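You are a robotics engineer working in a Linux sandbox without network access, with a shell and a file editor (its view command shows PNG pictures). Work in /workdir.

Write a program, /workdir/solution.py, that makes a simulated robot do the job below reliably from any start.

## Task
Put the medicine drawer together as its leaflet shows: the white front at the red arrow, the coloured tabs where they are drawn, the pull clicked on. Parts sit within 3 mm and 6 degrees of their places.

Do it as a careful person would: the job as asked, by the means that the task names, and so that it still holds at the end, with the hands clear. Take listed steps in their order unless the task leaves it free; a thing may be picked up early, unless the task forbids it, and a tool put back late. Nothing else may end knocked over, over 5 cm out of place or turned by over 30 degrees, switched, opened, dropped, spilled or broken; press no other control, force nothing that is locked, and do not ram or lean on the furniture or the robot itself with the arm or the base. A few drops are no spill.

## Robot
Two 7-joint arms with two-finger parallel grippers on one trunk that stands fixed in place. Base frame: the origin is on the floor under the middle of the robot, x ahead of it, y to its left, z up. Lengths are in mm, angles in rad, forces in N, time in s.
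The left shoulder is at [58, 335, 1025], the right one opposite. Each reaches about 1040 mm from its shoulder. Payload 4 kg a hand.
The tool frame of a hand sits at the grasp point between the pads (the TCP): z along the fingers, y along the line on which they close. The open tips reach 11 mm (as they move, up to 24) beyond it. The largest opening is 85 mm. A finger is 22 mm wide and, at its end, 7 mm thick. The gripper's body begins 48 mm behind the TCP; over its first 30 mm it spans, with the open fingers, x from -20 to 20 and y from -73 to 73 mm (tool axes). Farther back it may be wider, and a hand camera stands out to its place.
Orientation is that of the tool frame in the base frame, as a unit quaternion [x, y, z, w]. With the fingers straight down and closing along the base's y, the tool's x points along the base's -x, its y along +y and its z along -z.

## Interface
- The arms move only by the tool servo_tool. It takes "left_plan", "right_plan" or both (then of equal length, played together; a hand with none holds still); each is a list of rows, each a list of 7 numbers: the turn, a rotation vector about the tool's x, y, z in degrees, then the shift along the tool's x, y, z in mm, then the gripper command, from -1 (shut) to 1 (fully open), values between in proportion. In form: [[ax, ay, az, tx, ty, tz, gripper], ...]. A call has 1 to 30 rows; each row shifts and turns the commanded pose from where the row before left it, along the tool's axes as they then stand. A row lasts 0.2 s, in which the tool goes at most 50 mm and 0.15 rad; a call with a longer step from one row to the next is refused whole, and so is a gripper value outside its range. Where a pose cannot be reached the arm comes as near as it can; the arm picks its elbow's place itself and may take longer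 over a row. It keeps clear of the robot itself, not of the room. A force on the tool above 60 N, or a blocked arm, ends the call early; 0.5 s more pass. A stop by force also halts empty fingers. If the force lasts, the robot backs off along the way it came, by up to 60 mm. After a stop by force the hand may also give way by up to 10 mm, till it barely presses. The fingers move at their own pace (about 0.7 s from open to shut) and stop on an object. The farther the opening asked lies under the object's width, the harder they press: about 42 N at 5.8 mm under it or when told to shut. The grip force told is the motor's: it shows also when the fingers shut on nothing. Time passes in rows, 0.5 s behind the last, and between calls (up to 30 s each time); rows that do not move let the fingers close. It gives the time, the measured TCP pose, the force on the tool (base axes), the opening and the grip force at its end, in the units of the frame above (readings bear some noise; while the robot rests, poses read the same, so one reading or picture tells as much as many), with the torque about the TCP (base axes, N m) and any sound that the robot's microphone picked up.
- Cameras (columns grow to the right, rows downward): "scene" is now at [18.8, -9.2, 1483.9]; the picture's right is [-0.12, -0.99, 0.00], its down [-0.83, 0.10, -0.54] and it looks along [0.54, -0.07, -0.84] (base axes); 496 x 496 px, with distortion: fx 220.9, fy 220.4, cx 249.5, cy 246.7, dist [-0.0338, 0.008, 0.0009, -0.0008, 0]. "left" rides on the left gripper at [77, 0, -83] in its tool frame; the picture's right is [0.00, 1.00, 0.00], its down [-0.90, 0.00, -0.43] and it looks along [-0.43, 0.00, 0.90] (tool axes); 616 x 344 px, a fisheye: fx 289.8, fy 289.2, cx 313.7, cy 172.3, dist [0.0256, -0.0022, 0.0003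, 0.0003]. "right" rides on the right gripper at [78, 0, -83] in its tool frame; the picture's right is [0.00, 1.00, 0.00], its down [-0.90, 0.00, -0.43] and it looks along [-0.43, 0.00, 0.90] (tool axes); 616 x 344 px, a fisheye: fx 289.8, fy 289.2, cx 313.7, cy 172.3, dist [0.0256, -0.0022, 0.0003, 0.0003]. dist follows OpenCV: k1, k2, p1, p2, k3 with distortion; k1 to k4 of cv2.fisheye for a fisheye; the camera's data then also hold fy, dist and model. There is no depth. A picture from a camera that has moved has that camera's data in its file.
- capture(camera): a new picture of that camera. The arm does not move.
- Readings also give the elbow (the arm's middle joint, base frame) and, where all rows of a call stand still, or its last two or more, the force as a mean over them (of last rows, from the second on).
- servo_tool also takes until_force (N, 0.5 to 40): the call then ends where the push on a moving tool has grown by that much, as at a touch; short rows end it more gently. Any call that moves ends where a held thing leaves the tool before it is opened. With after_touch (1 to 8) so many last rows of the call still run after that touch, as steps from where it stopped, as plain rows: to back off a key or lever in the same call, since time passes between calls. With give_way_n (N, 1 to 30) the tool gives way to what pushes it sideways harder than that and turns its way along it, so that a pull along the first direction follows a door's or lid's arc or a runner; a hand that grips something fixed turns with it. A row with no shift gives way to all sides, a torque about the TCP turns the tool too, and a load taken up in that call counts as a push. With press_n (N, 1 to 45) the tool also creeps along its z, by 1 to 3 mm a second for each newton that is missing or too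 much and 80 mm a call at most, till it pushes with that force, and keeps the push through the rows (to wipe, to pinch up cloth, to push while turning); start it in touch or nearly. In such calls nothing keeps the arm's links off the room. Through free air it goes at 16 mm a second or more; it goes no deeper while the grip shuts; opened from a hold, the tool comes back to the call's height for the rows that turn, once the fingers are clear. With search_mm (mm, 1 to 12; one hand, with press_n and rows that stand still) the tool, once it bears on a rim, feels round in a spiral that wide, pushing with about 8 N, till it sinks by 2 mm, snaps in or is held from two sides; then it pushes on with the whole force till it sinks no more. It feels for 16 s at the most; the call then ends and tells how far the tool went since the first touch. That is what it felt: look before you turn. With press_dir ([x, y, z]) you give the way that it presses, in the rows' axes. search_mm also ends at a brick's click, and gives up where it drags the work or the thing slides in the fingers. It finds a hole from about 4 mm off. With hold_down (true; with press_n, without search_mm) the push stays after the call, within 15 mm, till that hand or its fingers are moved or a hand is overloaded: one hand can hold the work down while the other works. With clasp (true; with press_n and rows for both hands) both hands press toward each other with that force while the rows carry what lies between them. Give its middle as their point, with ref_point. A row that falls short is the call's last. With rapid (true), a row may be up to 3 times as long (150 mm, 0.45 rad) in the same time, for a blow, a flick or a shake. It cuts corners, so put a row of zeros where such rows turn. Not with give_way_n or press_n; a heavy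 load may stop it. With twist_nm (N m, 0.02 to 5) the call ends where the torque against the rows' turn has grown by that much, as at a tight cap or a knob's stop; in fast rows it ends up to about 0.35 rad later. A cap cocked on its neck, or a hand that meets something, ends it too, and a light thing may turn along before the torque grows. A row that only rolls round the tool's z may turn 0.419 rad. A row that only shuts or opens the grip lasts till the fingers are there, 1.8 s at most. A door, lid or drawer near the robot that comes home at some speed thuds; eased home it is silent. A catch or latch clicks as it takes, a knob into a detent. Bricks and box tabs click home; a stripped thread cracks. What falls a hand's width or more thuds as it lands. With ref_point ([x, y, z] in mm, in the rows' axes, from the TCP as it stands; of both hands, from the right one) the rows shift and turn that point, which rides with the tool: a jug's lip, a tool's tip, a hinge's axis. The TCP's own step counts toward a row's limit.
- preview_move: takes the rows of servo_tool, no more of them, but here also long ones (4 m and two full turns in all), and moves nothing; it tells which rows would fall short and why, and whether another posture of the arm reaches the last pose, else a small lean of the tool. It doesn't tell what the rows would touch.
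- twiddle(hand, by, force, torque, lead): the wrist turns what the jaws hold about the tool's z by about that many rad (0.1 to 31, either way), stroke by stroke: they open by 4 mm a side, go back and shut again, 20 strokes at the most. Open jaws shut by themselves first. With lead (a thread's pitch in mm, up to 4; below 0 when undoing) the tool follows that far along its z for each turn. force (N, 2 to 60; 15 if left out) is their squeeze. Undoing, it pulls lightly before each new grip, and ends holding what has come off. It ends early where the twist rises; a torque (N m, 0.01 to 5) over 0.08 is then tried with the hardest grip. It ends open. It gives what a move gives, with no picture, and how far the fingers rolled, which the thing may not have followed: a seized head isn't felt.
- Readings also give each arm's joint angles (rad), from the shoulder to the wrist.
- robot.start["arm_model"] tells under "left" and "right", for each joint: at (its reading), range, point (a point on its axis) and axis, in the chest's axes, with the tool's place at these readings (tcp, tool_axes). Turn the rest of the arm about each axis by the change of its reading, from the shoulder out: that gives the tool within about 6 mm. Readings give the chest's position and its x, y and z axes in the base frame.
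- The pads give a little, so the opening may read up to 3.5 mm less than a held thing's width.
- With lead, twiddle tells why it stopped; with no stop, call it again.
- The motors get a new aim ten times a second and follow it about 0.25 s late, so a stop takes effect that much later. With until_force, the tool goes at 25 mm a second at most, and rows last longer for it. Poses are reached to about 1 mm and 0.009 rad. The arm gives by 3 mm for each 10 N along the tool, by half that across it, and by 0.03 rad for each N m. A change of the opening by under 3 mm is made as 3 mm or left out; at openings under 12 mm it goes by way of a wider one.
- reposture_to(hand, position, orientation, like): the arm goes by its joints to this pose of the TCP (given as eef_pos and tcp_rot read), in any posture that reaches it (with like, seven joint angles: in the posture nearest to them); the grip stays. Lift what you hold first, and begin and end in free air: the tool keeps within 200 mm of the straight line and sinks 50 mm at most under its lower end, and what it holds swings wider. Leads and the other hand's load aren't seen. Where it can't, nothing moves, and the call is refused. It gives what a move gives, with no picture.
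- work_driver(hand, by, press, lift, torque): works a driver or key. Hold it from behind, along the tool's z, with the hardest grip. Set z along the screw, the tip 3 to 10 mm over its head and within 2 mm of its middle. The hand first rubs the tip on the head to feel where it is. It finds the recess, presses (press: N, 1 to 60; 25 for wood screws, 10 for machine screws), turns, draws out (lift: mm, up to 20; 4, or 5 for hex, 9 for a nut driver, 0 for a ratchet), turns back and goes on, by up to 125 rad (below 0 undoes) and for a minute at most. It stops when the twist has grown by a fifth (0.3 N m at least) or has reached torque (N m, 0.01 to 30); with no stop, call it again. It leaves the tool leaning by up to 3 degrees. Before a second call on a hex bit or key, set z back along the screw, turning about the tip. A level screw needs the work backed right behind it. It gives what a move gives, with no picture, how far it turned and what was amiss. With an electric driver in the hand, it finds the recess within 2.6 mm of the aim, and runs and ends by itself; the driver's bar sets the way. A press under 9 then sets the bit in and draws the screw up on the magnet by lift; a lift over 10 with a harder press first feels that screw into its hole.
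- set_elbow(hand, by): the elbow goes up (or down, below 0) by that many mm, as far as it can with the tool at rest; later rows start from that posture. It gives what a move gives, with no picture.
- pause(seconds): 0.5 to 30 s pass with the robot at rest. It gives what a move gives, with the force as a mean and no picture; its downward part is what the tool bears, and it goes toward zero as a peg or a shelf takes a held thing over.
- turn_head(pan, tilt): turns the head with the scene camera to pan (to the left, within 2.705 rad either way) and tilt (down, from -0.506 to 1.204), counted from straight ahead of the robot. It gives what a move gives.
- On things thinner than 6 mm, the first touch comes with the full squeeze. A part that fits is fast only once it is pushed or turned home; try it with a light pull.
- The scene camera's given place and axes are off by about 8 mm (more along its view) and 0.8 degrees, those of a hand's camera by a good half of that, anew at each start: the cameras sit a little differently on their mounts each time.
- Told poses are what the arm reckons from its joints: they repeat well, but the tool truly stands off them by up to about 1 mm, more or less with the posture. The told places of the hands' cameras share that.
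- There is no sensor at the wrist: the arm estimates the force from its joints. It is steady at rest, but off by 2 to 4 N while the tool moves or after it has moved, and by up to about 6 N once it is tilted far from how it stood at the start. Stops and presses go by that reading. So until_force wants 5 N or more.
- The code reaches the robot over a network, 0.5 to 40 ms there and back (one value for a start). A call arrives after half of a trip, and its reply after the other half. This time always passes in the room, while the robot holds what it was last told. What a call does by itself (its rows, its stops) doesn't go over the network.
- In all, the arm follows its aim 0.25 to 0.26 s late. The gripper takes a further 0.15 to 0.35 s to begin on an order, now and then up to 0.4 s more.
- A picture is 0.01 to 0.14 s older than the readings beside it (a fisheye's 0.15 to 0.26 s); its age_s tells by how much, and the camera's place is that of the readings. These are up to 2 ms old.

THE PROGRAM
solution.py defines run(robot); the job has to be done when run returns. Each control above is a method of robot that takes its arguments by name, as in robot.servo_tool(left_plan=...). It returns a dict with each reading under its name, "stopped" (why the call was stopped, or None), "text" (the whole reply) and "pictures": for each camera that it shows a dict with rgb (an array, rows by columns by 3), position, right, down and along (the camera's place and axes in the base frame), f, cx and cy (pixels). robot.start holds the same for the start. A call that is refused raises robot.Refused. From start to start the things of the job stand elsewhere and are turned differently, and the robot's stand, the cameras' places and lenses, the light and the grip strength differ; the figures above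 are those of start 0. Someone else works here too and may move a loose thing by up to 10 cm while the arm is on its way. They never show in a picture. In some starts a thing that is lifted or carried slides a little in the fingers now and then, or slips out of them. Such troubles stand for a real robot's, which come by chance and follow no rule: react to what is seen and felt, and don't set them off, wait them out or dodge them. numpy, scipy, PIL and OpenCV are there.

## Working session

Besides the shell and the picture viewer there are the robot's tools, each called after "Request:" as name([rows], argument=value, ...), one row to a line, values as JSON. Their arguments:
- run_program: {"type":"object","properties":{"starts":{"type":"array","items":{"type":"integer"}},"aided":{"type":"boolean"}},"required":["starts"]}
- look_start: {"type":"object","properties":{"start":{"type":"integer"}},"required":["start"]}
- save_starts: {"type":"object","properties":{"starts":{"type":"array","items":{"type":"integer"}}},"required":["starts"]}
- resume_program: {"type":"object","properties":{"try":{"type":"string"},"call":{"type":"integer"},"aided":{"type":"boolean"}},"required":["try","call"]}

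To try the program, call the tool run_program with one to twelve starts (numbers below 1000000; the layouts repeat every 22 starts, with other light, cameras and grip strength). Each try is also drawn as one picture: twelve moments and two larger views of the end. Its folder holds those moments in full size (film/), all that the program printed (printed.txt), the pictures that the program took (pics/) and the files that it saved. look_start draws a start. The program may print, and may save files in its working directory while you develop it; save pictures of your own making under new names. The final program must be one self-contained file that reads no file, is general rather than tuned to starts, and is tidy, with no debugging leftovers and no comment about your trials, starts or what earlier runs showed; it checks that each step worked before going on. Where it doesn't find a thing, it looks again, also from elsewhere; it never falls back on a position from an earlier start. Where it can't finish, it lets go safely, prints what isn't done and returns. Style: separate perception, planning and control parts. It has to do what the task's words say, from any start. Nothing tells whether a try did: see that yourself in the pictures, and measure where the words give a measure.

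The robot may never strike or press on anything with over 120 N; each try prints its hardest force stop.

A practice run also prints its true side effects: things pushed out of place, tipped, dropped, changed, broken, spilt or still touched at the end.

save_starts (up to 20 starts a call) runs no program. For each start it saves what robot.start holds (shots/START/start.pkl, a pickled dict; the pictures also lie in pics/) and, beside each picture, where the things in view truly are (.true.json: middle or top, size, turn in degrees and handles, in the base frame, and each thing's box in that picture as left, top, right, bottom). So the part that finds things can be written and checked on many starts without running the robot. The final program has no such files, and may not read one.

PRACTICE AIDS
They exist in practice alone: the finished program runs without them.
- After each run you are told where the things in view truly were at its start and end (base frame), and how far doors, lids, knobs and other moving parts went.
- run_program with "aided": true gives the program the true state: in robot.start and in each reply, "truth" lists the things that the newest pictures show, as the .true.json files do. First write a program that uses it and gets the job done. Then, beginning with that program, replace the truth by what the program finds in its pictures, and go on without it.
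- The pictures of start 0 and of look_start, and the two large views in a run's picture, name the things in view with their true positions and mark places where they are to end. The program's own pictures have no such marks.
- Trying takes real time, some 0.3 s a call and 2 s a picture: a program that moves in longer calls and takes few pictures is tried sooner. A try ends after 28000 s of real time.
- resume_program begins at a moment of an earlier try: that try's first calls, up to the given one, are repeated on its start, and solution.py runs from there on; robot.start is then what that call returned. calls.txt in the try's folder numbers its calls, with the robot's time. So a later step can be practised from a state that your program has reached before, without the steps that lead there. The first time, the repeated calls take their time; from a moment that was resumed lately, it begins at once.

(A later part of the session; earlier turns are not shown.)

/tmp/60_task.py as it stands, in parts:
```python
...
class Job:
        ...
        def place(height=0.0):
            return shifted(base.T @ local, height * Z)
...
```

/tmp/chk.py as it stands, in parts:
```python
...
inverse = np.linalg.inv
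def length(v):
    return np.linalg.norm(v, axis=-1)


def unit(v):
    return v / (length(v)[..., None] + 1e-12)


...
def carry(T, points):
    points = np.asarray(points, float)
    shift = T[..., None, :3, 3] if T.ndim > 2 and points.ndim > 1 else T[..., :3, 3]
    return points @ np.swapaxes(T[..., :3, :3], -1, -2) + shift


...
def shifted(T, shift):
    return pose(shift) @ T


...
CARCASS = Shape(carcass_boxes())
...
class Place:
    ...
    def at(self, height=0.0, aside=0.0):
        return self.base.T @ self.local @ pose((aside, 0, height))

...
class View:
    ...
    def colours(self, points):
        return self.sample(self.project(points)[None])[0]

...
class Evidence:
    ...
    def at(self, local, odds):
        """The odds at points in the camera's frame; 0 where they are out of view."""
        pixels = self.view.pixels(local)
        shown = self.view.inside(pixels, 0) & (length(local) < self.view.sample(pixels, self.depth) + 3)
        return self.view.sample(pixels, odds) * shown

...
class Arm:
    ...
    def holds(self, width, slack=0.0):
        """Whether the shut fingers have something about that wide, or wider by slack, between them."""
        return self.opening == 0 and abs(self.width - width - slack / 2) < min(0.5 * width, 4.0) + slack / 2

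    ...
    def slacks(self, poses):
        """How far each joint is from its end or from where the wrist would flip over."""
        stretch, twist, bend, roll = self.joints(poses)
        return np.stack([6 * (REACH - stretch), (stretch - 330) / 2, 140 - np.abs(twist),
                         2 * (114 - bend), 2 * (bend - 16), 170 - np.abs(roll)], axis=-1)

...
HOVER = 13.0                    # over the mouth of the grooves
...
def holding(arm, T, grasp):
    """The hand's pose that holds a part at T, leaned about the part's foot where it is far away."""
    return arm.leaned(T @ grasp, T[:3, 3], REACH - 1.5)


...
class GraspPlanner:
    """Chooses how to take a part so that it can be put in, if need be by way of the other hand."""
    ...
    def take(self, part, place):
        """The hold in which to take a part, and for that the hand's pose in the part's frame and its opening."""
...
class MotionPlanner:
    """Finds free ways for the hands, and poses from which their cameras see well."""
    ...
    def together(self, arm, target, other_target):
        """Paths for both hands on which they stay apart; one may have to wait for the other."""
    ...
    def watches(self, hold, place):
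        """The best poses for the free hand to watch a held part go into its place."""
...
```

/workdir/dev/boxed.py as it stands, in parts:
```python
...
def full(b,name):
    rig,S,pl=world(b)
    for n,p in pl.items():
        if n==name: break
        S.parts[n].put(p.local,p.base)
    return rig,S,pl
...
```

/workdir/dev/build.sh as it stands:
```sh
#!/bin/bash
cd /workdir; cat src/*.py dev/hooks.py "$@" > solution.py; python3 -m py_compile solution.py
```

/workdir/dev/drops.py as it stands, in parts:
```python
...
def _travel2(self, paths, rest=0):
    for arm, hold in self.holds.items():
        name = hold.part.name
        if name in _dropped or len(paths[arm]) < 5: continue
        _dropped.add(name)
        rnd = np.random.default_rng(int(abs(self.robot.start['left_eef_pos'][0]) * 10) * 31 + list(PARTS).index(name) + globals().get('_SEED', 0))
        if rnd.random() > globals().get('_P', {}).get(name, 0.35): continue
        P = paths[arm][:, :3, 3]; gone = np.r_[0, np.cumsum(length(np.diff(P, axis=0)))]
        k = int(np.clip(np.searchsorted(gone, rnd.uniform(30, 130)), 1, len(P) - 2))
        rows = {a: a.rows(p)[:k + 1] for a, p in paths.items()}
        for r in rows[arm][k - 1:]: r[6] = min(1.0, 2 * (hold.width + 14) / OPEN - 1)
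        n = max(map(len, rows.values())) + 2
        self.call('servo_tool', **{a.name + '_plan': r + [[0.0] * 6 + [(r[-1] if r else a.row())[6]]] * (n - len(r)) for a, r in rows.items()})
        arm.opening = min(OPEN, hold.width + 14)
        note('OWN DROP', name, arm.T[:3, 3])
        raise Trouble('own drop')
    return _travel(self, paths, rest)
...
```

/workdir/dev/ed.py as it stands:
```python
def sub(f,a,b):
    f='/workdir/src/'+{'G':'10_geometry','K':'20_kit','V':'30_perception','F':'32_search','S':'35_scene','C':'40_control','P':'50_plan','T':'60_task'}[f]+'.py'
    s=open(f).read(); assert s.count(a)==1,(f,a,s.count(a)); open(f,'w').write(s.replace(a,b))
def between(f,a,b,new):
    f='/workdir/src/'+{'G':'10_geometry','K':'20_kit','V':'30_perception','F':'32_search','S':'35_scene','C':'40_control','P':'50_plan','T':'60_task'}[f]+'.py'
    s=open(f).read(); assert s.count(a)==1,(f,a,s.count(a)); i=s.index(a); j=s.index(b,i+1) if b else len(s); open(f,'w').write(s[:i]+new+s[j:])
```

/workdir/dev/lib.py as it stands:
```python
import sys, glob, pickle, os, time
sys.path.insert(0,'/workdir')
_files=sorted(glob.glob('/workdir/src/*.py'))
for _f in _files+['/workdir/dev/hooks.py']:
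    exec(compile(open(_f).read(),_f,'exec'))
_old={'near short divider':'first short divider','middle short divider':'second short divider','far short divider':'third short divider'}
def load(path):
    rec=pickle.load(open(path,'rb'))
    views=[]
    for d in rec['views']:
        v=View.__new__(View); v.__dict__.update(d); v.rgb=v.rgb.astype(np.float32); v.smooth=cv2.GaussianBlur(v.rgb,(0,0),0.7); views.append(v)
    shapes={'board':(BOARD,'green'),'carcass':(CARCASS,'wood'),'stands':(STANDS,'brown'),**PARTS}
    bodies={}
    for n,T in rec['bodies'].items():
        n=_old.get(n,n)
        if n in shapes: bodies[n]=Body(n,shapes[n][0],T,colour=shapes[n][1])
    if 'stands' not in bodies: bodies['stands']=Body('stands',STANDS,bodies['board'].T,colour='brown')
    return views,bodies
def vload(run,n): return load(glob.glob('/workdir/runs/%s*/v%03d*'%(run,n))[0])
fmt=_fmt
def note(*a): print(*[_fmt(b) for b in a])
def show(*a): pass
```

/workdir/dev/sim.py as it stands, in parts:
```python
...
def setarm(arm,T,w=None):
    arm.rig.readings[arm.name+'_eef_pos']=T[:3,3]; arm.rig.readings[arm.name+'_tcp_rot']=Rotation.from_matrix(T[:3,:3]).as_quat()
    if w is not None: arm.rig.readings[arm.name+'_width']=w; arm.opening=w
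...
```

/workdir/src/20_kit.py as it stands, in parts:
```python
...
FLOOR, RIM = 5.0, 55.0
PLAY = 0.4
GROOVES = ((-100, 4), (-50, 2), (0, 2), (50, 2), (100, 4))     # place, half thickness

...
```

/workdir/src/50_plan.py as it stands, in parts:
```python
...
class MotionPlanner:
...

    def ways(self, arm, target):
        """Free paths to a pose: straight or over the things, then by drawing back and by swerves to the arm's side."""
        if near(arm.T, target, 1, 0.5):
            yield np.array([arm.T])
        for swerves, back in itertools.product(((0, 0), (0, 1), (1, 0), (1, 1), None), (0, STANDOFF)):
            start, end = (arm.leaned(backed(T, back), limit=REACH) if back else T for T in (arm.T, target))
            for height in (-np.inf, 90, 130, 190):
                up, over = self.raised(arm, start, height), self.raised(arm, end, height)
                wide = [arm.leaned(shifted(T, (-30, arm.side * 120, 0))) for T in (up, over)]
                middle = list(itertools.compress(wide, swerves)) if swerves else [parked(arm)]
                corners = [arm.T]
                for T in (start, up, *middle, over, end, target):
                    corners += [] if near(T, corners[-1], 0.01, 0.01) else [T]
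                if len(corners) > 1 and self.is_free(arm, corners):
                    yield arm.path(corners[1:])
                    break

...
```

```bash
cd /workdir/dev && python3 - <<'E'
from ed import *
sub('P','''    def ways(self, arm, target):
''','''    def round_drawer(self, arm, start, end):
        """The corner, if one is needed, by which a load gets before the drawer's front without crossing the drawer."""
        hold, carcass = self.holds.get(arm), self.scene.carcass.T
        if not hold:
            return []
        here, there = carry(inverse(carcass) @ np.array([start, end]) @ inverse(hold.grasp), hold.part.shape.middle)
        aside = np.clip(here[1], CARCASS.low[1], CARCASS.high[1]) - there[1]
        crosses = there[0] < FRONT_FACE < here[0] and abs(there[1]) < CARCASS.high[1]
        return [shifted(end, aside * carcass[:3, 1])] if crosses else []

    def ways(self, arm, target):
''')
sub('P','''                corners = [arm.T]
                for T in (start, up, *middle, over, end, target):''','''                corners = [arm.T]
                for T in (start, up, *(middle or self.round_drawer(arm, up, over)), over, end, target):''')
sub('K','''PLAY = 0.4
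''','''FRONT_FACE = -104.0
PLAY = 0.4
''')
E
cat > round_t.py <<'E'
from boxed import *
for b in (20,70,-30,-80):
  for name in ('name plate','pull','front'):
    rig,S,pl=full(b,name); part=S.parts[name]; place=pl[name]; G=GraspPlanner(S,rig.arms); M=MotionPlanner(S,rig.holds)
    hold,local,op=G.take(part,place); arm=hold.arm
    setarm(arm,shifted(part.T@local,22*Z),hold.width); rig.holds[arm]=hold
    t=time.time()
    for w in M.watches(hold,place):
        P=M.together(arm,holding(arm,place.at(place.depth+HOVER,place.aside),hold.grasp),w)
        if P: break
    pts=carry(inverse(S.board.T)@P[arm]@inverse(hold.grasp),np.zeros(3)).round().astype(int)
    print(b,name,arm.name,'%.1fs'%(time.time()-t),'slack %.0f'%arm.slacks(P[arm]).min(),' '.join('%d,%d,%d'%tuple(p) for p in pts))
E
python3 round_t.py
```

```text
20 name plate right 0.2s slack 80 -20,-268,22 -20,-268,56 -20,-268,90 -20,-268,90 -35,-236,90 -51,-205,90 -66,-174,90 -82,-142,90 -97,-110,90 -113,-79,90 -113,-79,90 -113,-40,90 -113,0,90 -113,0,90 -113,0,74 -113,0,74 -113,0,74 -113,0,74 -113,0,74 -113,0,74 -113,0,74 -113,0,74 -113,0,74 -113,0,74 -113,0,74 -113,0,74
20 pull left 0.2s slack 72 -100,-225,31 -100,-225,60 -100,-225,90 -100,-225,90 -100,-187,90 -100,-150,90 -100,-112,90 -100,-75,90 -100,-37,90 -100,0,90 -100,0,90 -100,0,67 -100,0,67 -100,0,67 -100,0,67 -100,0,67 -100,0,67 -100,0,67 -100,0,67 -100,0,67 -100,0,67 -100,0,67 -100,0,67 -100,0,67 -100,0,67 -100,0,67 -100,0,67 -100,0,67 -100,0,67
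20 front right 0.2s slack 79 -130,205,22 -130,205,56 -130,205,90 -130,205,90 -125,171,90 -120,137,90 -115,102,90 -110,68,90 -105,34,90 -100,0,90 -100,0,90 -100,0,68 -100,0,68
70 name plate right 0.7s slack 70 -20,-268,22 -20,-268,56 -20,-268,90 -20,-268,90 -35,-236,90 -51,-205,90 -66,-174,90 -82,-142,90 -97,-110,90 -113,-79,90 -113,-79,90 -113,-40,90 -113,0,90 -113,0,90 -113,0,74 -113,0,74 -113,0,74 -113,0,74 -113,0,74 -113,0,74 -113,0,74 -113,0,74 -113,0,74 -113,0,74 -113,0,74 -113,0,74 -113,0,74 -113,0,74 -113,0,74 -113,0,74 -113,0,74 -113,0,74 -113,0,74 -113,0,74 -113,0,74 -113,0,74 -113,0,74 -113,0,74 -113,0,74 -113,0,74 -113,0,74 -113,0,74 -113,0,74 -113,0,74 -113,0,74 -113,0,74 -113,0,74 -113,0,74 -113,0,74 -113,0,74 -113,0,74
70 pull left 0.2s slack 76 -100,-225,31 -100,-225,60 -100,-225,90 -100,-225,90 -100,-187,90 -100,-150,90 -100,-112,90 -100,-75,90 -100,-37,90 -100,0,90 -100,0,90 -100,0,67 -100,0,67 -100,0,67 -100,0,67 -100,0,67
70 front left 0.1s slack 61 -130,205,22 -130,205,56 -130,205,90 -130,205,90 -125,171,90 -120,137,90 -115,103,90 -110,68,90 -105,34,90 -100,0,90 -100,0,90 -100,0,68 -100,0,68 -100,0,68 -100,0,68 -100,0,68
-30 name plate right 0.2s slack 85 -20,-268,22 -20,-268,56 -20,-268,90 -20,-268,90 -35,-236,90 -51,-205,90 -66,-174,90 -82,-142,90 -97,-110,90 -113,-79,90 -113,-79,90 -113,-40,90 -113,0,90 -113,0,90 -113,0,74 -113,0,74 -113,0,74 -113,0,74 -113,0,74 -113,0,74 -113,0,74 -113,0,74 -113,0,74 -113,0,74 -113,0,74 -113,0,74
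-30 pull right 0.2s slack 69 -100,-225,31 -100,-225,60 -100,-225,90 -100,-225,90 -100,-188,90 -100,-150,90 -100,-113,90 -100,-75,90 -100,-38,90 -100,0,90 -100,0,90 -100,0,67 -100,0,67 -100,0,67 -100,0,67 -100,0,67 -100,0,67 -100,0,67 -100,0,67 -100,0,67 -100,0,67 -100,0,67 -100,0,67 -100,0,67 -100,0,67 -100,0,67 -100,0,67 -100,0,67 -100,0,67
-30 front right 0.2s slack 78 -130,205,22 -130,205,56 -130,205,90 -130,205,90 -125,171,90 -120,137,90 -115,102,90 -110,68,90 -105,34,90 -100,0,90 -100,0,90 -100,0,68 -100,0,68 -100,0,68 -100,0,68 -100,0,68
-80 name plate right 0.2s slack 84 -20,-268,22 -20,-268,56 -20,-268,90 -20,-268,90 -35,-236,90 -51,-205,90 -66,-174,90 -82,-142,90 -97,-110,90 -113,-79,90 -113,-79,90 -113,-40,90 -113,0,90 -113,0,90 -113,0,74 -113,0,74 -113,0,74 -113,0,74 -113,0,74 -113,0,74 -113,0,74 -113,0,74 -113,0,74 -113,0,74 -113,0,74 -113,0,74
-80 pull right 0.2s slack 72 -100,-225,31 -100,-225,60 -100,-225,90 -100,-225,90 -100,-188,90 -100,-150,90 -100,-113,90 -100,-75,90 -100,-38,90 -100,0,90 -100,0,90 -100,0,67 -100,0,67 -100,0,67
-80 front right 0.1s slack 75 -130,205,22 -130,205,56 -130,205,90 -130,205,90 -125,171,90 -120,137,90 -115,102,90 -110,68,90 -105,34,90 -100,0,90 -100,0,90 -100,0,68 -100,0,68 -100,0,68 -100,0,68 -100,0,68
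```

```bash
cd /workdir && sed -e 's/rnd.uniform(30, 130)/rnd.uniform(130, 290)/' -e "s/.get(name, 0.35)/.get(name, 0.0)/" dev/drops.py > dev/drops_late.py && echo "_P={'name plate':1.0}; _SEED=5" >> dev/drops_late.py && dev/build.sh dev/drops_late.py
```

```text
(no output)
```

Request:
run_program(starts=[55,56,57,59,62,64,34,35])

```text
start 55: the program ran to its end; ended at 749 s after 371 calls; force stops 0; side effects: none; picture: runs/044_start55/film.png
truly, at the start (base frame, mm): drawer front middle [560.0, 225.0, 786.0], turned -90.0 degrees; drawer back middle [620.0, 225.0, 776.0], turned 90.0 degrees; long divider middle [680.0, -115.0, 774.0], turned 0.0 degrees; short divider middle [680.0, 225.0, 774.0], turned -90.0 degrees; red index tab middle [680.0, -180.0, 775.0], turned -90.0 degrees; short divider middle [800.0, 225.0, 774.0], turned -90.0 degrees; yellow index tab middle [740.0, -180.0, 775.0], turned -90.0 degrees; short divider middle [740.0, 225.0, 774.0], turned -90.0 degrees; blue index tab middle [800.0, -180.0, 775.0], turned -90.0 degrees; name plate middle [670.0, -248.0, 769.0], turned -90.0 degrees; teal pull middle [562.0, -169.0, 771.0], turned 78.0 degrees; medicine drawer carcass middle [690.0, 20.0, 778.0], turned -90.0 degrees; drawer parts board middle [680.0, 20.0, 760.0], turned -90.0 degrees; plaster pack middle [565.0, 420.0, 748.0], turned -87.0 degrees
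truly, at the end (base frame, mm): drawer front middle [591.0, 21.0, 791.0], turned -90.0 degrees; drawer back middle [791.0, 20.0, 781.0], turned 90.0 degrees; long divider middle [691.0, 21.0, 779.0], turned 0.0 degrees; short divider middle [741.0, 21.0, 779.0], turned -90.0 degrees; red index tab middle [641.0, 57.0, 804.0], turned -89.0 degrees; short divider middle [641.0, 21.0, 779.0], turned -90.0 degrees; yellow index tab middle [691.0, -15.0, 804.0], turned -90.0 degrees; short divider middle [691.0, 20.0, 779.0], turned -90.0 degrees; blue index tab middle [741.0, 57.0, 804.0], turned -91.0 degrees; name plate middle [581.0, 21.0, 809.0], turned -90.0 degrees; teal pull middle [581.0, 21.0, 806.0], turned -90.0 degrees; plaster pack middle [565.0, 420.0, 748.0], turned -87.0 degrees; folded green t-shirt middle [661.0, -425.0, 771.0], turned -89.0 degrees; gauze pack middle [640.0, 415.0, 748.0], turned -94.0 degrees; folded green t-shirt middle [660.0, -433.0, 750.0], turned -91.0 degrees; ointment pack middle [715.0, 420.0, 748.0], turned -88.0 degrees
Try 1 for the name plate: own drop.
Try 2 for the name plate: the part slipped out of the fingers.
Try 3 for the name plate: the part slipped out of the fingers.
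The drawer is put together.

start 56: the program ran to its end; ended at 509 s after 298 calls; force stops 0; side effects: none; picture: runs/044_start56/film.png
truly, at the start (base frame, mm): drawer front middle [560.0, 225.0, 786.0], turned -90.0 degrees; drawer back middle [620.0, 225.0, 776.0], turned 90.0 degrees; long divider middle [680.0, -115.0, 774.0], turned 0.0 degrees; short divider middle [680.0, 225.0, 774.0], turned -90.0 degrees; red index tab middle [680.0, -180.0, 775.0], turned -90.0 degrees; short divider middle [800.0, 225.0, 774.0], turned -90.0 degrees; yellow index tab middle [740.0, -180.0, 775.0], turned -90.0 degrees; short divider middle [740.0, 225.0, 774.0], turned -90.0 degrees; blue index tab middle [800.0, -180.0, 775.0], turned -90.0 degrees; name plate middle [670.0, -248.0, 769.0], turned -90.0 degrees; teal pull middle [580.0, -205.0, 779.0], turned -90.0 degrees; medicine drawer carcass middle [690.0, 20.0, 778.0], turned -90.0 degrees; drawer parts board middle [680.0, 20.0, 760.0], turned -90.0 degrees; plaster pack middle [565.0, 420.0, 748.0], turned -87.0 degrees; gauze pack middle [640.0, 415.0, 748.0], turned -94.0 degrees; ointment pack middle [715.0, 420.0, 748.0], turned -88.0 degrees
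truly, at the end (base frame, mm): drawer front middle [591.0, 20.0, 791.0], turned -90.0 degrees; drawer back middle [791.0, 19.0, 781.0], turned 90.0 degrees; long divider middle [691.0, 20.0, 779.0], turned 0.0 degrees; short divider middle [741.0, 20.0, 779.0], turned -90.0 degrees; red index tab middle [641.0, 55.0, 804.0], turned -89.0 degrees; short divider middle [641.0, 19.0, 779.0], turned -90.0 degrees; yellow index tab middle [692.0, -17.0, 804.0], turned -90.0 degrees; short divider middle [691.0, 19.0, 779.0], turned -90.0 degrees; blue index tab middle [740.0, 56.0, 804.0], turned -89.0 degrees; name plate middle [581.0, 20.0, 809.0], turned -90.0 degrees; teal pull middle [580.0, 20.0, 806.0], turned -90.0 degrees; plaster pack middle [565.0, 420.0, 748.0], turned -87.0 degrees; folded green t-shirt middle [661.0, -425.0, 771.0], turned -89.0 degrees; gauze pack middle [640.0, 415.0, 748.0], turned -94.0 degrees; folded green t-shirt middle [660.0, -434.0, 750.0], turned -91.0 degrees; ointment pack middle [715.0, 420.0, 748.0], turned -88.0 degrees
Try 1 for the name plate: own drop.
The drawer is put together.

start 57: the program ran to its end; ended at 519 s after 307 calls; force stops 0; side effects: none; picture: runs/044_start57/film.png
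truly, at the start (base frame, mm): drawer front middle [560.0, 225.0, 786.0], turned -90.0 degrees; drawer back middle [620.0, 225.0, 776.0], turned 90.0 degrees; long divider middle [680.0, -115.0, 774.0], turned 0.0 degrees; short divider middle [680.0, 225.0, 774.0], turned -90.0 degrees; red index tab middle [680.0, -180.0, 775.0], turned -90.0 degrees; short divider middle [800.0, 225.0, 774.0], turned -90.0 degrees; yellow index tab middle [740.0, -180.0, 775.0], turned -90.0 degrees; short divider middle [740.0, 225.0, 774.0], turned -90.0 degrees; blue index tab middle [800.0, -180.0, 775.0], turned -90.0 degrees; name plate middle [670.0, -248.0, 769.0], turned -90.0 degrees; teal pull middle [580.0, -205.0, 779.0], turned -90.0 degrees; medicine drawer carcass middle [690.0, 20.0, 778.0], turned -90.0 degrees; plaster pack middle [565.0, 420.0, 748.0], turned -87.0 degrees; drawer parts board middle [680.0, 20.0, 760.0], turned -90.0 degrees; gauze pack middle [640.0, 415.0, 748.0], turned -94.0 degrees; folded green t-shirt middle [661.0, -425.0, 771.0], turned -89.0 degrees
truly, at the end (base frame, mm): drawer front middle [591.0, 18.0, 791.0], turned -90.0 degrees; drawer back middle [791.0, 19.0, 781.0], turned 90.0 degrees; long divider middle [691.0, 19.0, 779.0], turned 0.0 degrees; short divider middle [741.0, 19.0, 779.0], turned -90.0 degrees; red index tab middle [641.0, 55.0, 804.0], turned -89.0 degrees; short divider middle [641.0, 18.0, 779.0], turned -90.0 degrees; yellow index tab middle [691.0, -17.0, 804.0], turned -89.0 degrees; short divider middle [691.0, 19.0, 779.0], turned -90.0 degrees; blue index tab middle [740.0, 55.0, 804.0], turned -90.0 degrees; name plate middle [582.0, 17.0, 809.0], turned -90.0 degrees; teal pull middle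 [580.0, 18.0, 806.0], turned -90.0 degrees; plaster pack middle [565.0, 420.0, 748.0], turned -87.0 degrees; folded green t-shirt middle [661.0, -425.0, 771.0], turned -89.0 degrees; gauze pack middle [640.0, 415.0, 748.0], turned -94.0 degrees; folded green t-shirt middle [660.0, -434.0, 750.0], turned -91.0 degrees; ointment pack middle [715.0, 420.0, 748.0], turned -88.0 degrees
Try 1 for the name plate: own drop.
The drawer is put together.

start 59: the program ran to its end; ended at 575 s after 317 calls; force stops 0; side effects: none; picture: runs/044_start59/film.png
truly, at the start (base frame, mm): drawer front middle [560.0, 175.0, 786.0], turned -90.0 degrees; drawer back middle [620.0, 175.0, 776.0], turned 90.0 degrees; long divider middle [680.0, -165.0, 774.0], turned 0.0 degrees; short divider middle [680.0, 175.0, 774.0], turned -90.0 degrees; red index tab middle [680.0, -230.0, 775.0], turned -90.0 degrees; short divider middle [800.0, 175.0, 774.0], turned -90.0 degrees; yellow index tab middle [740.0, -230.0, 775.0], turned -90.0 degrees; short divider middle [740.0, 175.0, 774.0], turned -90.0 degrees; blue index tab middle [800.0, -230.0, 775.0], turned -90.0 degrees; name plate middle [670.0, -298.0, 769.0], turned -90.0 degrees; teal pull middle [580.0, -255.0, 779.0], turned -90.0 degrees; folded green t-shirt middle [661.0, -475.0, 771.0], turned -89.0 degrees; folded green t-shirt middle [660.0, -484.0, 750.0], turned -91.0 degrees; plaster pack middle [565.0, 370.0, 748.0], turned -87.0 degrees; gauze pack middle [640.0, 365.0, 748.0], turned -94.0 degrees; medicine drawer carcass middle [690.0, -30.0, 778.0], turned -90.0 degrees
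truly, at the end (base frame, mm): drawer front middle [592.0, -30.0, 791.0], turned -90.0 degrees; drawer back middle [792.0, -30.0, 781.0], turned 90.0 degrees; long divider middle [692.0, -30.0, 779.0], turned 0.0 degrees; short divider middle [742.0, -30.0, 779.0], turned -90.0 degrees; red index tab middle [642.0, 6.0, 804.0], turned -90.0 degrees; short divider middle [642.0, -30.0, 779.0], turned -90.0 degrees; yellow index tab middle [692.0, -66.0, 804.0], turned -90.0 degrees; short divider middle [692.0, -30.0, 779.0], turned -90.0 degrees; blue index tab middle [741.0, 6.0, 804.0], turned -90.0 degrees; name plate middle [583.0, -30.0, 809.0], turned -90.0 degrees; teal pull middle [582.0, -30.0, 806.0], turned -90.0 degrees; plaster pack middle [565.0, 370.0, 748.0], turned -87.0 degrees; folded green t-shirt middle [661.0, -475.0, 771.0], turned -89.0 degrees; gauze pack middle [640.0, 365.0, 748.0], turned -94.0 degrees; folded green t-shirt middle [660.0, -484.0, 750.0], turned -91.0 degrees; ointment pack middle [715.0, 370.0, 748.0], turned -88.0 degrees
Try 1 for the name plate: own drop.
Try 2 for the name plate: the fingers did not get hold of the name plate.
The drawer is put together.

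start 62: the program ran to its end; ended at 606 s after 307 calls; force stops 0; side effects: none; picture: runs/044_start62/film.png
truly, at the start (base frame, mm): drawer front middle [560.0, 225.0, 786.0], turned -90.0 degrees; drawer back middle [620.0, 225.0, 776.0], turned 90.0 degrees; long divider middle [680.0, -115.0, 774.0], turned 0.0 degrees; short divider middle [680.0, 225.0, 774.0], turned -90.0 degrees; red index tab middle [680.0, -180.0, 775.0], turned -90.0 degrees; short divider middle [800.0, 225.0, 774.0], turned -90.0 degrees; yellow index tab middle [740.0, -180.0, 775.0], turned -90.0 degrees; short divider middle [740.0, 225.0, 774.0], turned -90.0 degrees; blue index tab middle [800.0, -180.0, 775.0], turned -90.0 degrees; name plate middle [670.0, -248.0, 769.0], turned -90.0 degrees; teal pull middle [574.0, -187.0, 775.0], turned -87.0 degrees; folded green t-shirt middle [661.0, -425.0, 771.0], turned -89.0 degrees; folded green t-shirt middle [660.0, -433.0, 750.0], turned -91.0 degrees; medicine drawer carcass middle [690.0, 20.0, 778.0], turned -90.0 degrees; drawer parts board middle [680.0, 20.0, 760.0], turned -90.0 degrees
truly, at the end (base frame, mm): drawer front middle [591.0, 19.0, 791.0], turned -90.0 degrees; drawer back middle [791.0, 19.0, 781.0], turned 90.0 degrees; long divider middle [690.0, 19.0, 779.0], turned 0.0 degrees; short divider middle [741.0, 20.0, 779.0], turned -90.0 degrees; red index tab middle [641.0, 55.0, 804.0], turned -89.0 degrees; short divider middle [641.0, 19.0, 779.0], turned -90.0 degrees; yellow index tab middle [691.0, -17.0, 804.0], turned -90.0 degrees; short divider middle [691.0, 19.0, 779.0], turned -90.0 degrees; blue index tab middle [741.0, 56.0, 804.0], turned -90.0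 degrees; name plate middle [582.0, 19.0, 809.0], turned -89.0 degrees; teal pull middle [580.0, 19.0, 806.0], turned -89.0 degrees; plaster pack middle [565.0, 420.0, 748.0], turned -87.0 degrees; folded green t-shirt middle [661.0, -425.0, 771.0], turned -89.0 degrees; gauze pack middle [640.0, 415.0, 748.0], turned -94.0 degrees; folded green t-shirt middle [660.0, -433.0, 750.0], turned -91.0 degrees; ointment pack middle [715.0, 420.0, 748.0], turned -88.0 degrees
Try 1 for the name plate: own drop.
The drawer is put together.

start 64: the program ran to its end; ended at 717 s after 330 calls; force stops 0; side effects: none; picture: runs/044_start64/film.png
truly, at the start (base frame, mm): drawer front middle [560.0, 225.0, 786.0], turned -90.0 degrees; drawer back middle [620.0, 225.0, 776.0], turned 90.0 degrees; long divider middle [680.0, -115.0, 774.0], turned 0.0 degrees; short divider middle [680.0, 225.0, 774.0], turned -90.0 degrees; red index tab middle [680.0, -180.0, 775.0], turned -90.0 degrees; short divider middle [800.0, 225.0, 774.0], turned -90.0 degrees; yellow index tab middle [740.0, -180.0, 775.0], turned -90.0 degrees; short divider middle [740.0, 225.0, 774.0], turned -90.0 degrees; blue index tab middle [800.0, -180.0, 775.0], turned -90.0 degrees; name plate middle [670.0, -248.0, 769.0], turned -90.0 degrees; teal pull middle [540.0, -203.0, 765.0], turned 157.0 degrees; medicine drawer carcass middle [690.0, 20.0, 778.0], turned -90.0 degrees; drawer parts board middle [680.0, 20.0, 760.0], turned -90.0 degrees; plaster pack middle [565.0, 420.0, 748.0], turned -87.0 degrees; folded green t-shirt middle [661.0, -425.0, 771.0], turned -89.0 degrees; gauze pack middle [640.0, 415.0, 748.0], turned -94.0 degrees
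truly, at the end (base frame, mm): drawer front middle [592.0, 19.0, 791.0], turned -90.0 degrees; drawer back middle [793.0, 20.0, 781.0], turned 90.0 degrees; long divider middle [692.0, 19.0, 779.0], turned 0.0 degrees; short divider middle [742.0, 20.0, 779.0], turned -90.0 degrees; red index tab middle [643.0, 57.0, 804.0], turned -89.0 degrees; short divider middle [643.0, 20.0, 779.0], turned -90.0 degrees; yellow index tab middle [692.0, -16.0, 804.0], turned -90.0 degrees; short divider middle [692.0, 19.0, 779.0], turned -90.0 degrees; blue index tab middle [742.0, 57.0, 804.0], turned -91.0 degrees; name plate middle [583.0, 19.0, 809.0], turned -90.0 degrees; teal pull middle [582.0, 19.0, 806.0], turned -90.0 degrees; plaster pack middle [565.0, 420.0, 748.0], turned -87.0 degrees; folded green t-shirt middle [661.0, -425.0, 771.0], turned -89.0 degrees; gauze pack middle [640.0, 415.0, 748.0], turned -94.0 degrees; folded green t-shirt middle [660.0, -434.0, 750.0], turned -91.0 degrees; ointment pack middle [715.0, 420.0, 748.0], turned -88.0 degrees
Try 1 for the name plate: own drop.
The drawer is put together.

start 34: the program ran to its end; ended at 773 s after 356 calls; force stops 0; side effects: none; picture: runs/044_start34/film.png
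truly, at the start (base frame, mm): drawer front middle [560.0, 225.0, 786.0], turned -90.0 degrees; drawer back middle [620.0, 225.0, 776.0], turned 90.0 degrees; long divider middle [680.0, -115.0, 774.0], turned 0.0 degrees; short divider middle [680.0, 225.0, 774.0], turned -90.0 degrees; red index tab middle [680.0, -180.0, 775.0], turned -90.0 degrees; short divider middle [800.0, 225.0, 774.0], turned -90.0 degrees; yellow index tab middle [740.0, -180.0, 775.0], turned -90.0 degrees; short divider middle [740.0, 225.0, 774.0], turned -90.0 degrees; blue index tab middle [800.0, -180.0, 775.0], turned -90.0 degrees; name plate middle [670.0, -248.0, 769.0], turned -90.0 degrees; teal pull middle [580.0, -205.0, 779.0], turned -90.0 degrees; folded green t-shirt middle [661.0, -425.0, 771.0], turned -89.0 degrees; plaster pack middle [565.0, 420.0, 748.0], turned -87.0 degrees; folded green t-shirt middle [660.0, -434.0, 750.0], turned -91.0 degrees; gauze pack middle [640.0, 415.0, 748.0], turned -94.0 degrees
truly, at the end (base frame, mm): drawer front middle [591.0, 19.0, 791.0], turned -90.0 degrees; drawer back middle [790.0, 19.0, 781.0], turned 90.0 degrees; long divider middle [690.0, 19.0, 779.0], turned 0.0 degrees; short divider middle [741.0, 20.0, 779.0], turned -90.0 degrees; red index tab middle [640.0, 55.0, 804.0], turned -89.0 degrees; short divider middle [641.0, 20.0, 779.0], turned -90.0 degrees; yellow index tab middle [691.0, -17.0, 804.0], turned -90.0 degrees; short divider middle [691.0, 19.0, 779.0], turned -90.0 degrees; blue index tab middle [741.0, 57.0, 804.0], turned -90.0 degrees; name plate middle [582.0, 19.0, 809.0], turned -90.0 degrees; teal pull middle [580.0, 19.0, 806.0], turned -90.0 degrees; plaster pack middle [565.0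, 420.0, 748.0], turned -87.0 degrees; folded green t-shirt middle [661.0, -425.0, 771.0], turned -89.0 degrees; gauze pack middle [640.0, 415.0, 748.0], turned -94.0 degrees; folded green t-shirt middle [660.0, -434.0, 750.0], turned -91.0 degrees; ointment pack middle [715.0, 420.0, 748.0], turned -88.0 degrees
Try 1 for the name plate: own drop.
Try 2 for the name plate: the fingers did not get hold of the name plate.
Try 3 for the name plate: the part slipped out of the fingers.
The drawer is put together.

start 35: the program ran to its end; ended at 660 s after 342 calls; force stops 0; side effects: none; picture: runs/044_start35/film.png
truly, at the start (base frame, mm): drawer front middle [560.0, 225.0, 786.0], turned -90.0 degrees; drawer back middle [620.0, 225.0, 776.0], turned 90.0 degrees; long divider middle [680.0, -115.0, 774.0], turned 0.0 degrees; short divider middle [680.0, 225.0, 774.0], turned -90.0 degrees; red index tab middle [680.0, -180.0, 775.0], turned -90.0 degrees; short divider middle [800.0, 225.0, 774.0], turned -90.0 degrees; yellow index tab middle [740.0, -180.0, 775.0], turned -90.0 degrees; short divider middle [740.0, 225.0, 774.0], turned -90.0 degrees; blue index tab middle [800.0, -180.0, 775.0], turned -90.0 degrees; name plate middle [670.0, -248.0, 769.0], turned -90.0 degrees; teal pull middle [580.0, -205.0, 779.0], turned -90.0 degrees; folded green t-shirt middle [661.0, -425.0, 771.0], turned -89.0 degrees; folded green t-shirt middle [660.0, -434.0, 750.0], turned -91.0 degrees; medicine drawer carcass middle [690.0, 20.0, 778.0], turned -90.0 degrees; drawer parts board middle [680.0, 20.0, 760.0], turned -90.0 degrees
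truly, at the end (base frame, mm): drawer front middle [592.0, 18.0, 791.0], turned -90.0 degrees; drawer back middle [792.0, 20.0, 781.0], turned 90.0 degrees; long divider middle [691.0, 19.0, 779.0], turned 0.0 degrees; short divider middle [741.0, 19.0, 779.0], turned -90.0 degrees; red index tab middle [642.0, 54.0, 804.0], turned -89.0 degrees; short divider middle [642.0, 18.0, 779.0], turned -90.0 degrees; yellow index tab middle [692.0, -18.0, 804.0], turned -90.0 degrees; short divider middle [692.0, 19.0, 779.0], turned -90.0 degrees; blue index tab middle [741.0, 56.0, 804.0], turned -90.0 degrees; name plate middle [583.0, 18.0, 809.0], turned 90.0 degrees; teal pull middle [581.0, 18.0, 806.0], turned -90.0 degrees; plaster pack middle [565.0, 420.0, 748.0], turned -87.0 degrees; folded green t-shirt middle [661.0, -425.0, 771.0], turned -89.0 degrees; gauze pack middle [640.0, 415.0, 748.0], turned -94.0 degrees; folded green t-shirt middle [660.0, -434.0, 750.0], turned -91.0 degrees; ointment pack middle [715.0, 420.0, 748.0], turned -88.0 degrees
Try 1 for the name plate: own drop.
Try 2 for the name plate: the part slipped out of the fingers.
The drawer is put together.
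```

```bash
cd /workdir && for s in 55 56 57 59 62 64 34 35; do echo "== $s"; sed -n '/OWN DROP/,$p' runs/044_start$s/log.txt | grep -E "OWN DROP|FIND name|PICK|SHOVE|gripped|lifted|DROP at|HANDOVER|TROUBLE" | awk '/FIND/{last=$0;next}{if(last){print last;last=""}print}' | sed -E 's/\.[0-9]{2}([] ])/\1/g' | cut -c1-135; done; cat dev/plate_end.py | head -5; python3 dev/plate_end.py /tmp/pe.png 044_start55:581,21 044_start56:581,20 044_start57:582,17 044_start59:583,-30 044_start62:582,19 044_start64:583,19 044_start34:582,19 044_start35:583,18
```

```text
== 55
 457.2 OWN DROP name plate [578 -58 895]
 457.2 TROUBLE own drop
 494.7 FIND name plate 407 0 0 -0 [-135 -116 1 96 47 -95]
 494.7 PICK name plate l w50.0 tip[-1 0 18] z[-1 0 0] x[0 0 1] 22 skew 0.00
 518.9 gripped 50 50 [-0 2 6] [0 -0 -0 0 -0 0]
 520.2 lifted 50.20
 520.2 HANDOVER l w50.0 tip[-1 -1 19] z[-1 -0 -0] x[-0 0 1] r w2.0 tip[0 0 30] z[0 -0 -1] x[0 -1 0] [-40 -190 80]
 526.2 DROP at [[650 -240 902]]
 526.2 TROUBLE the part slipped out of the fingers
 565.8 FIND name plate 369 0 0 -0 [-43 -194 0 21 -87 20]
 565.8 PICK name plate r w50.0 tip[-1 0 18] z[-1 0 0] x[-0 0 -1] 22 skew 0.00
 589.0 gripped 50 50 [0 0 5] [1 0 -0 -0 0 -0]
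 590.3 lifted 50.20
 590.3 HANDOVER r w50.0 tip[-1 -0 17] z[-1 -0 -0] x[0 0 -1] l w2.0 tip[0 0 30] z[0 -0 -1] x[0 1 -0] [-40 -190 80]
 603.7 gripped 2 2 [-1 0 0] [0 0 0 -0 0 0]
 610.0 DROP at [[596 -80 891] [600 -220 959]]
 610.0 TROUBLE the part slipped out of the fingers
 649.0 FIND name plate 383 1 0 -0 [-73 -158 1 89 53 -89]
 649.0 PICK name plate r w50.0 tip[1 0 18] z[1 0 0] x[0 0 -1] 22 skew 0.00
 672.9 gripped 50 50 [-2 0 6] [1 1 -0 -0 0 -0]
 674.3 lifted 50.20
 674.3 HANDOVER r w50.0 tip[1 1 16] z[1 0 -0] x[-0 -0 -1] l w2.0 tip[0 0 30] z[0 -0 -1] x[0 -1 0] [-40 -190 80]
 693.8 gripped 2 2 [1 0 0] [-0 -0 0 -0 -0 0]
== 56
 371.4 OWN DROP name plate [592 -91 896]
 371.4 TROUBLE own drop
 412.7 FIND name plate 382 0 0 -0 [-90 -127 1 0 -89 -0]
 412.7 PICK name plate l w36.0 tip[-1 16 18] z[-1 0 0] x[-0 -1 0] 22 skew 0.00
 438.2 gripped 35 36 [0 0 6] [0 0 -0 -0 0 0]
 439.6 lifted 35.60
 439.6 HANDOVER l w36.0 tip[-1 15 18] z[-1 -0 0] x[0 -1 0] r w2.0 tip[0 -12 33] z[0 0 -0] x[0 1 0] [-40 -190 80]
 456.8 gripped 2 2 [-0 0 -0] [0 0 -0 -0 0 -0]
== 57
 382.1 OWN DROP name plate [578 -61 894]
 382.1 TROUBLE own drop
 423.2 FIND name plate 408 0 0 -0 [-130 -122 1 -126 -0 -127]
 423.2 PICK name plate l w36.0 tip[-1 16 18] z[-1 0 0] x[-0 -1 0] 22 skew 0.00
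 449.8 gripped 36 36 [-1 2 9] [0 -0 0 -0 0 -0]
 451.2 lifted 36.10
 451.2 HANDOVER l w36.0 tip[-2 15 18] z[-1 -0 0] x[0 -1 -0] r w2.0 tip[0 -12 30] z[0 0 -0] x[0 1 0] [-40 -190 80]
 466.8 gripped 2 2 [0 -2 -0] [0 0 0 0 -0 0]
== 59
 380.6 OWN DROP name plate [624 -204 896]
 380.6 TROUBLE own drop
 422.1 FIND name plate 390 0 0 -0 [-60 -183 1 123 8 -122]
 422.1 PICK name plate r w50.0 tip[-1 0 26] z[-1 0 0] x[-0 0 -1] 12 skew 0.00
 446.6 gripped 0 50 [-0 -0 4] [1 0 -2 0 0 0]
 450.0 TROUBLE the fingers did not get hold of the name plate
 492.5 FIND name plate 304 0 0 -0 [-51 -238 0 6 -89 6]
 492.5 PICK name plate r w50.0 tip[-1 0 18] z[-1 0 0] x[-0 0 -1] 22 skew 0.00
 518.2 gripped 50 50 [2 0 2] [0 -0 0 -0 -0 0]
 519.6 lifted 50.10
 519.6 HANDOVER r w50.0 tip[-1 1 18] z[-1 -0 0] x[-0 -0 -1] l w2.0 tip[0 0 30] z[0 -0 -1] x[0 1 -0] [-40 -190 80]
 530.9 gripped 2 2 [-1 1 0] [0 -0 -0 -0 -0 0]
== 62
 467.8 OWN DROP name plate [578 -59 894]
 467.8 TROUBLE own drop
 510.3 FIND name plate 343 1 0 0 [-115 -77 1 0 -90 0]
 510.3 PICK name plate r w50.0 tip[-1 0 30] z[-1 0 0] x[-0 0 -1] 22 skew 0.00
 535.9 gripped 50 50 [0 0 10] [1 -1 -0 -0 0 -0]
 537.5 lifted 50.00
 537.5 HANDOVER r w50.0 tip[-1 2 29] z[-1 -0 -0] x[0 0 -1] l w2.0 tip[0 0 30] z[0 -0 -1] x[0 1 -0] [-40 -190 80]
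 551.1 gripped 2 2 [0 -2 -1] [0 0 0 -0 -0 -0]
== 64
 574.4 OWN DROP name plate [596 -92 895]
 574.4 TROUBLE own drop
 613.8 FIND name plate 422 0 0 0 [-119 -138 1 126 -0 127]
 613.8 PICK name plate r w36.0 tip[-1 -20 18] z[-1 0 0] x[0 1 0] 22 skew 0.00
 636.8 gripped 35 36 [0 -0 2] [-0 0 -0 -0 -0 -0]
 638.2 lifted 35.70
 638.2 HANDOVER r w36.0 tip[-1 -20 17] z[-1 -0 -0] x[-0 1 0] l w2.0 tip[0 8 33] z[0 -0 -0] x[0 -1 0] [-40 -190 80]
 651.7 gripped 2 2 [-0 0 -0] [-0 -0 -0 -0 0 -0]
== 34
 480.1 OWN DROP name plate [578 -58 895]
 480.1 TROUBLE own drop
 524.7 FIND name plate 342 0 0 -0 [-105 -114 1 0 -90 1]
 524.7 PICK name plate r w50.0 tip[-1 0 30] z[-1 0 0] x[-0 0 -1] 22 skew 0.00
 549.7 gripped 0 50 [0 -2 8] [1 0 -5 0 0 -0]
 553.1 TROUBLE the fingers did not get hold of the name plate
 588.0 FIND name plate 413 0 0 0 [-162 -138 1 -125 -2 -126]
 588.0 PICK name plate r w50.0 tip[-1 0 18] z[-1 0 0] x[-0 0 -1] 22 skew 0.00
 614.1 gripped 50 50 [-0 -1 9] [2 -0 -0 0 -0 -0]
 615.5 lifted 50.00
 615.5 HANDOVER r w50.0 tip[-0 0 16] z[-1 0 0] x[-0 0 -1] l w2.0 tip[0 0 30] z[0 -0 -1] x[0 1 -0] [-40 -190 80]
 621.7 DROP at [[649 -185 849] [648 -94 903]]
 621.7 TROUBLE the part slipped out of the fingers
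 669.0 FIND name plate 435 0 0 0 [-41 -186 1 -73 -66 -73]
 669.0 PICK name plate r w50.0 tip[-1 0 22] z[-1 0 0] x[0 0 1] 22 skew 0.00
 691.5 gripped 50 50 [0 -1 2] [0 0 -0 -0 0 0]
 692.9 lifted 50.00
 692.9 HANDOVER r w50.0 tip[-0 0 22] z[-1 0 0] x[0 0 1] l w2.0 tip[0 0 30] z[0 -0 -1] x[0 1 -0] [-40 -190 80]
 705.2 gripped 2 2 [-0 0 -2] [0 -0 -0 0 0 0]
== 35
 427.8 OWN DROP name plate [593 -90 894]
 427.8 TROUBLE own drop
 467.4 FIND name plate 370 0 0 0 [-93 -134 1 6 -89 8]
 467.4 PICK name plate r w50.0 tip[-1 0 30] z[-1 0 0] x[-0 0 -1] 12 skew 0.00
 493.0 gripped 50 50 [0 1 4] [-0 -0 -0 0 0 -0]
 494.4 lifted 50.00
 494.4 HANDOVER r w50.0 tip[-1 0 30] z[-1 0 -0] x[0 0 -1] l w2.0 tip[0 0 30] z[0 -0 -1] x[0 1 -0] [-40 -190 80]
 506.0 DROP at [[649 -146 858]]
 506.0 TROUBLE the part slipped out of the fingers
 553.3 FIND name plate 379 1 0 -0 [-48 -163 1 103 38 -103]
 553.3 PICK name plate r w50.0 tip[-1 0 26] z[-1 0 0] x[-0 0 -1] 22 skew 0.00
 575.1 gripped 50 50 [0 -0 8] [0 0 -0 -0 0 0]
 576.5 lifted 50.00
 576.5 HANDOVER r w50.0 tip[-1 -1 25] z[-1 -0 -0] x[0 -0 -1] l w2.0 tip[0 0 30] z[0 -0 -1] x[0 1 -0] [-40 -190 80]
 590.3 gripped 2 2 [2 1 -1] [0 -0 -0 -0 0 0]
# plate_end.py out.png RUN:x,y ... : the last views of the seated plate, rectified to its front face
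from lib import *
import json
from PIL import Image
rows=[]
```

View /tmp/pe.png

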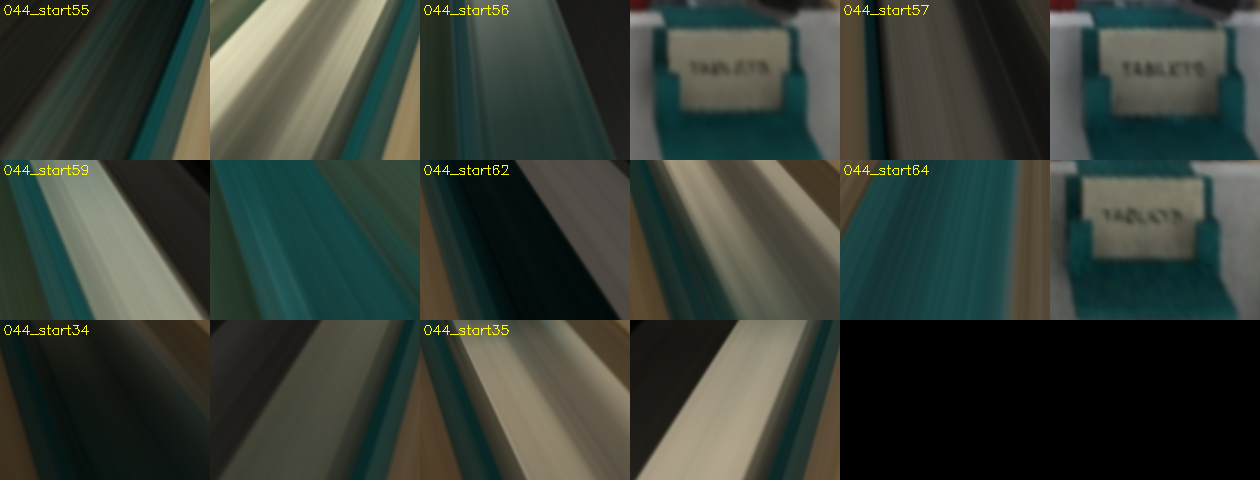

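```bash
cd /workdir/dev && cat plate_end.py | sed -n 5,40p; cat > plate_held.py <<'E'
from lib import *
from PIL import Image
tiles=[]
for run in sys.argv[2:]:
    fs=sorted(glob.glob('/workdir/runs/%s/v*.pkl'%run))
    last=max(i for i,f in enumerate(fs) if 'pick' in f)
    c=[]
    for f in fs[last:]:
        views,B=load(f)
        if 'name plate' not in B: continue
        T=B['name plate'].T
        for v in views:
            d=v.T[:3,3]-B['name plate'].middle; fc=unit(d)@T[:3,0]
            c.append((abs(fc)/length(d),f,v,T,np.sign(fc)))
    for s,f,v,T,sg in sorted(c,key=lambda a:-a[0])[:3]:
        yy,zz=np.meshgrid(np.linspace(-35,35,210)*sg,np.linspace(44,-8,156))
        P=carry(T,np.c_[np.full(yy.size,sg*1.0),yy.ravel(),zz.ravel()])
        im=np.ascontiguousarray(np.clip(v.colours(P)*1.2,0,255).reshape(156,210,3).astype(np.uint8))
        cv2.putText(im,run[-2:]+' '+f.split('/')[-1][:-4],(3,12),0,0.4,(255,255,0)); tiles.append(im)
while len(tiles)%6: tiles.append(tiles[0]*0)
Image.fromarray(np.vstack([np.hstack(tiles[i:i+6]) for i in range(0,len(tiles),6)])).save(sys.argv[1])
E
python3 plate_held.py /tmp/ph.png 044_start55 044_start59 044_start62 044_start34 044_start35
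```

```text
rows=[]
for a in sys.argv[2:]:
    r,xy=a.split(':'); x,y=map(float,xy.split(','))
    best=[]
    for f in sorted(glob.glob('/workdir/runs/%s/pics/*.json'%r))[-8:-4]:
        d=json.load(open(f)); d['rgb']=np.array(Image.open(f[:-4]+'png').convert('RGB')); v=View(d,'x')
        im,_=plan_picture(v,pose((x-1,y,809),np.c_[-Z,-Y,-X]),np.arange(-32,32,.4),np.arange(-42,42,.4))
        best.append(im[...,::-1].clip(0,255).astype(np.uint8).copy())
    im=np.hstack(best[::2]); cv2.putText(im,r,(3,14),0,0.45,(0,255,255),1); rows.append(im)
while len(rows)%3: rows.append(rows[0]*0)
cv2.imwrite(sys.argv[1],np.vstack([np.hstack(rows[i:i+3]) for i in range(0,len(rows),3)]))
```

View /tmp/ph.png

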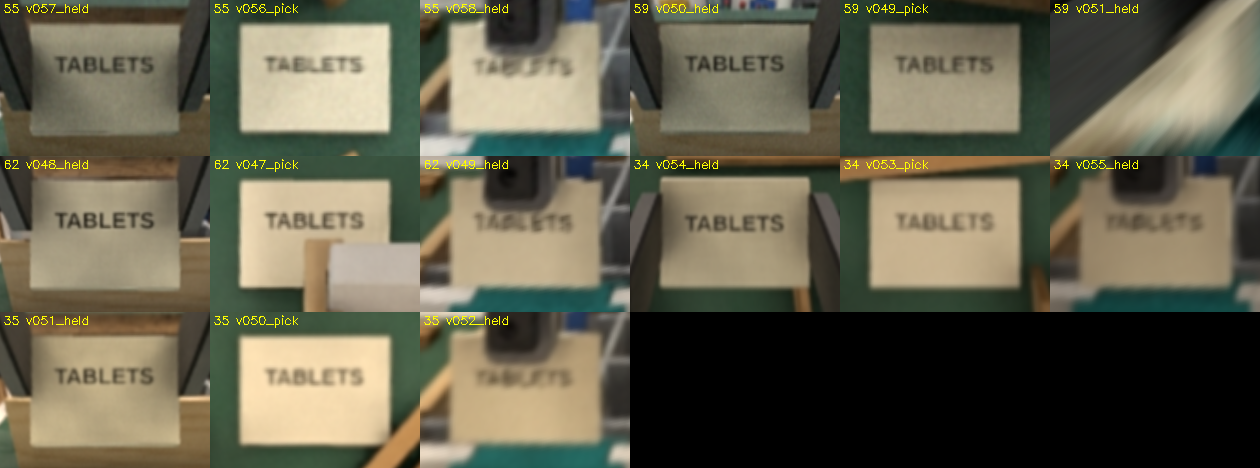

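```bash
cd /workdir && python3 dev/final.py && cp solution.py old/final_3.py && diff old/final_2.py solution.py; grep -nE "note\(|show\(|checkpoint|restore\(|open\(|truth|own drop" solution.py; awk 'length>120' solution.py | wc -l
```

```text
2322 lines
290a291
> FRONT_FACE = -104.0
1801a1803,1812
>     def round_drawer(self, arm, start, end):
>         """The corner, if one is needed, by which a load gets before the drawer's front without crossing the drawer."""
>         hold, carcass = self.holds.get(arm), self.scene.carcass.T
>         if not hold:
>             return []
>         here, there = carry(inverse(carcass) @ np.array([start, end]) @ inverse(hold.grasp), hold.part.shape.middle)
>         aside = np.clip(here[1], CARCASS.low[1], CARCASS.high[1]) - there[1]
>         crosses = there[0] < FRONT_FACE < here[0] and abs(there[1]) < CARCASS.high[1]
>         return [shifted(end, aside * carcass[:3, 1])] if crosses else []
> 
1813c1824
<                 for T in (start, up, *middle, over, end, target):
---
>                 for T in (start, up, *(middle or self.round_drawer(arm, up, over)), over, end, target):
0
```

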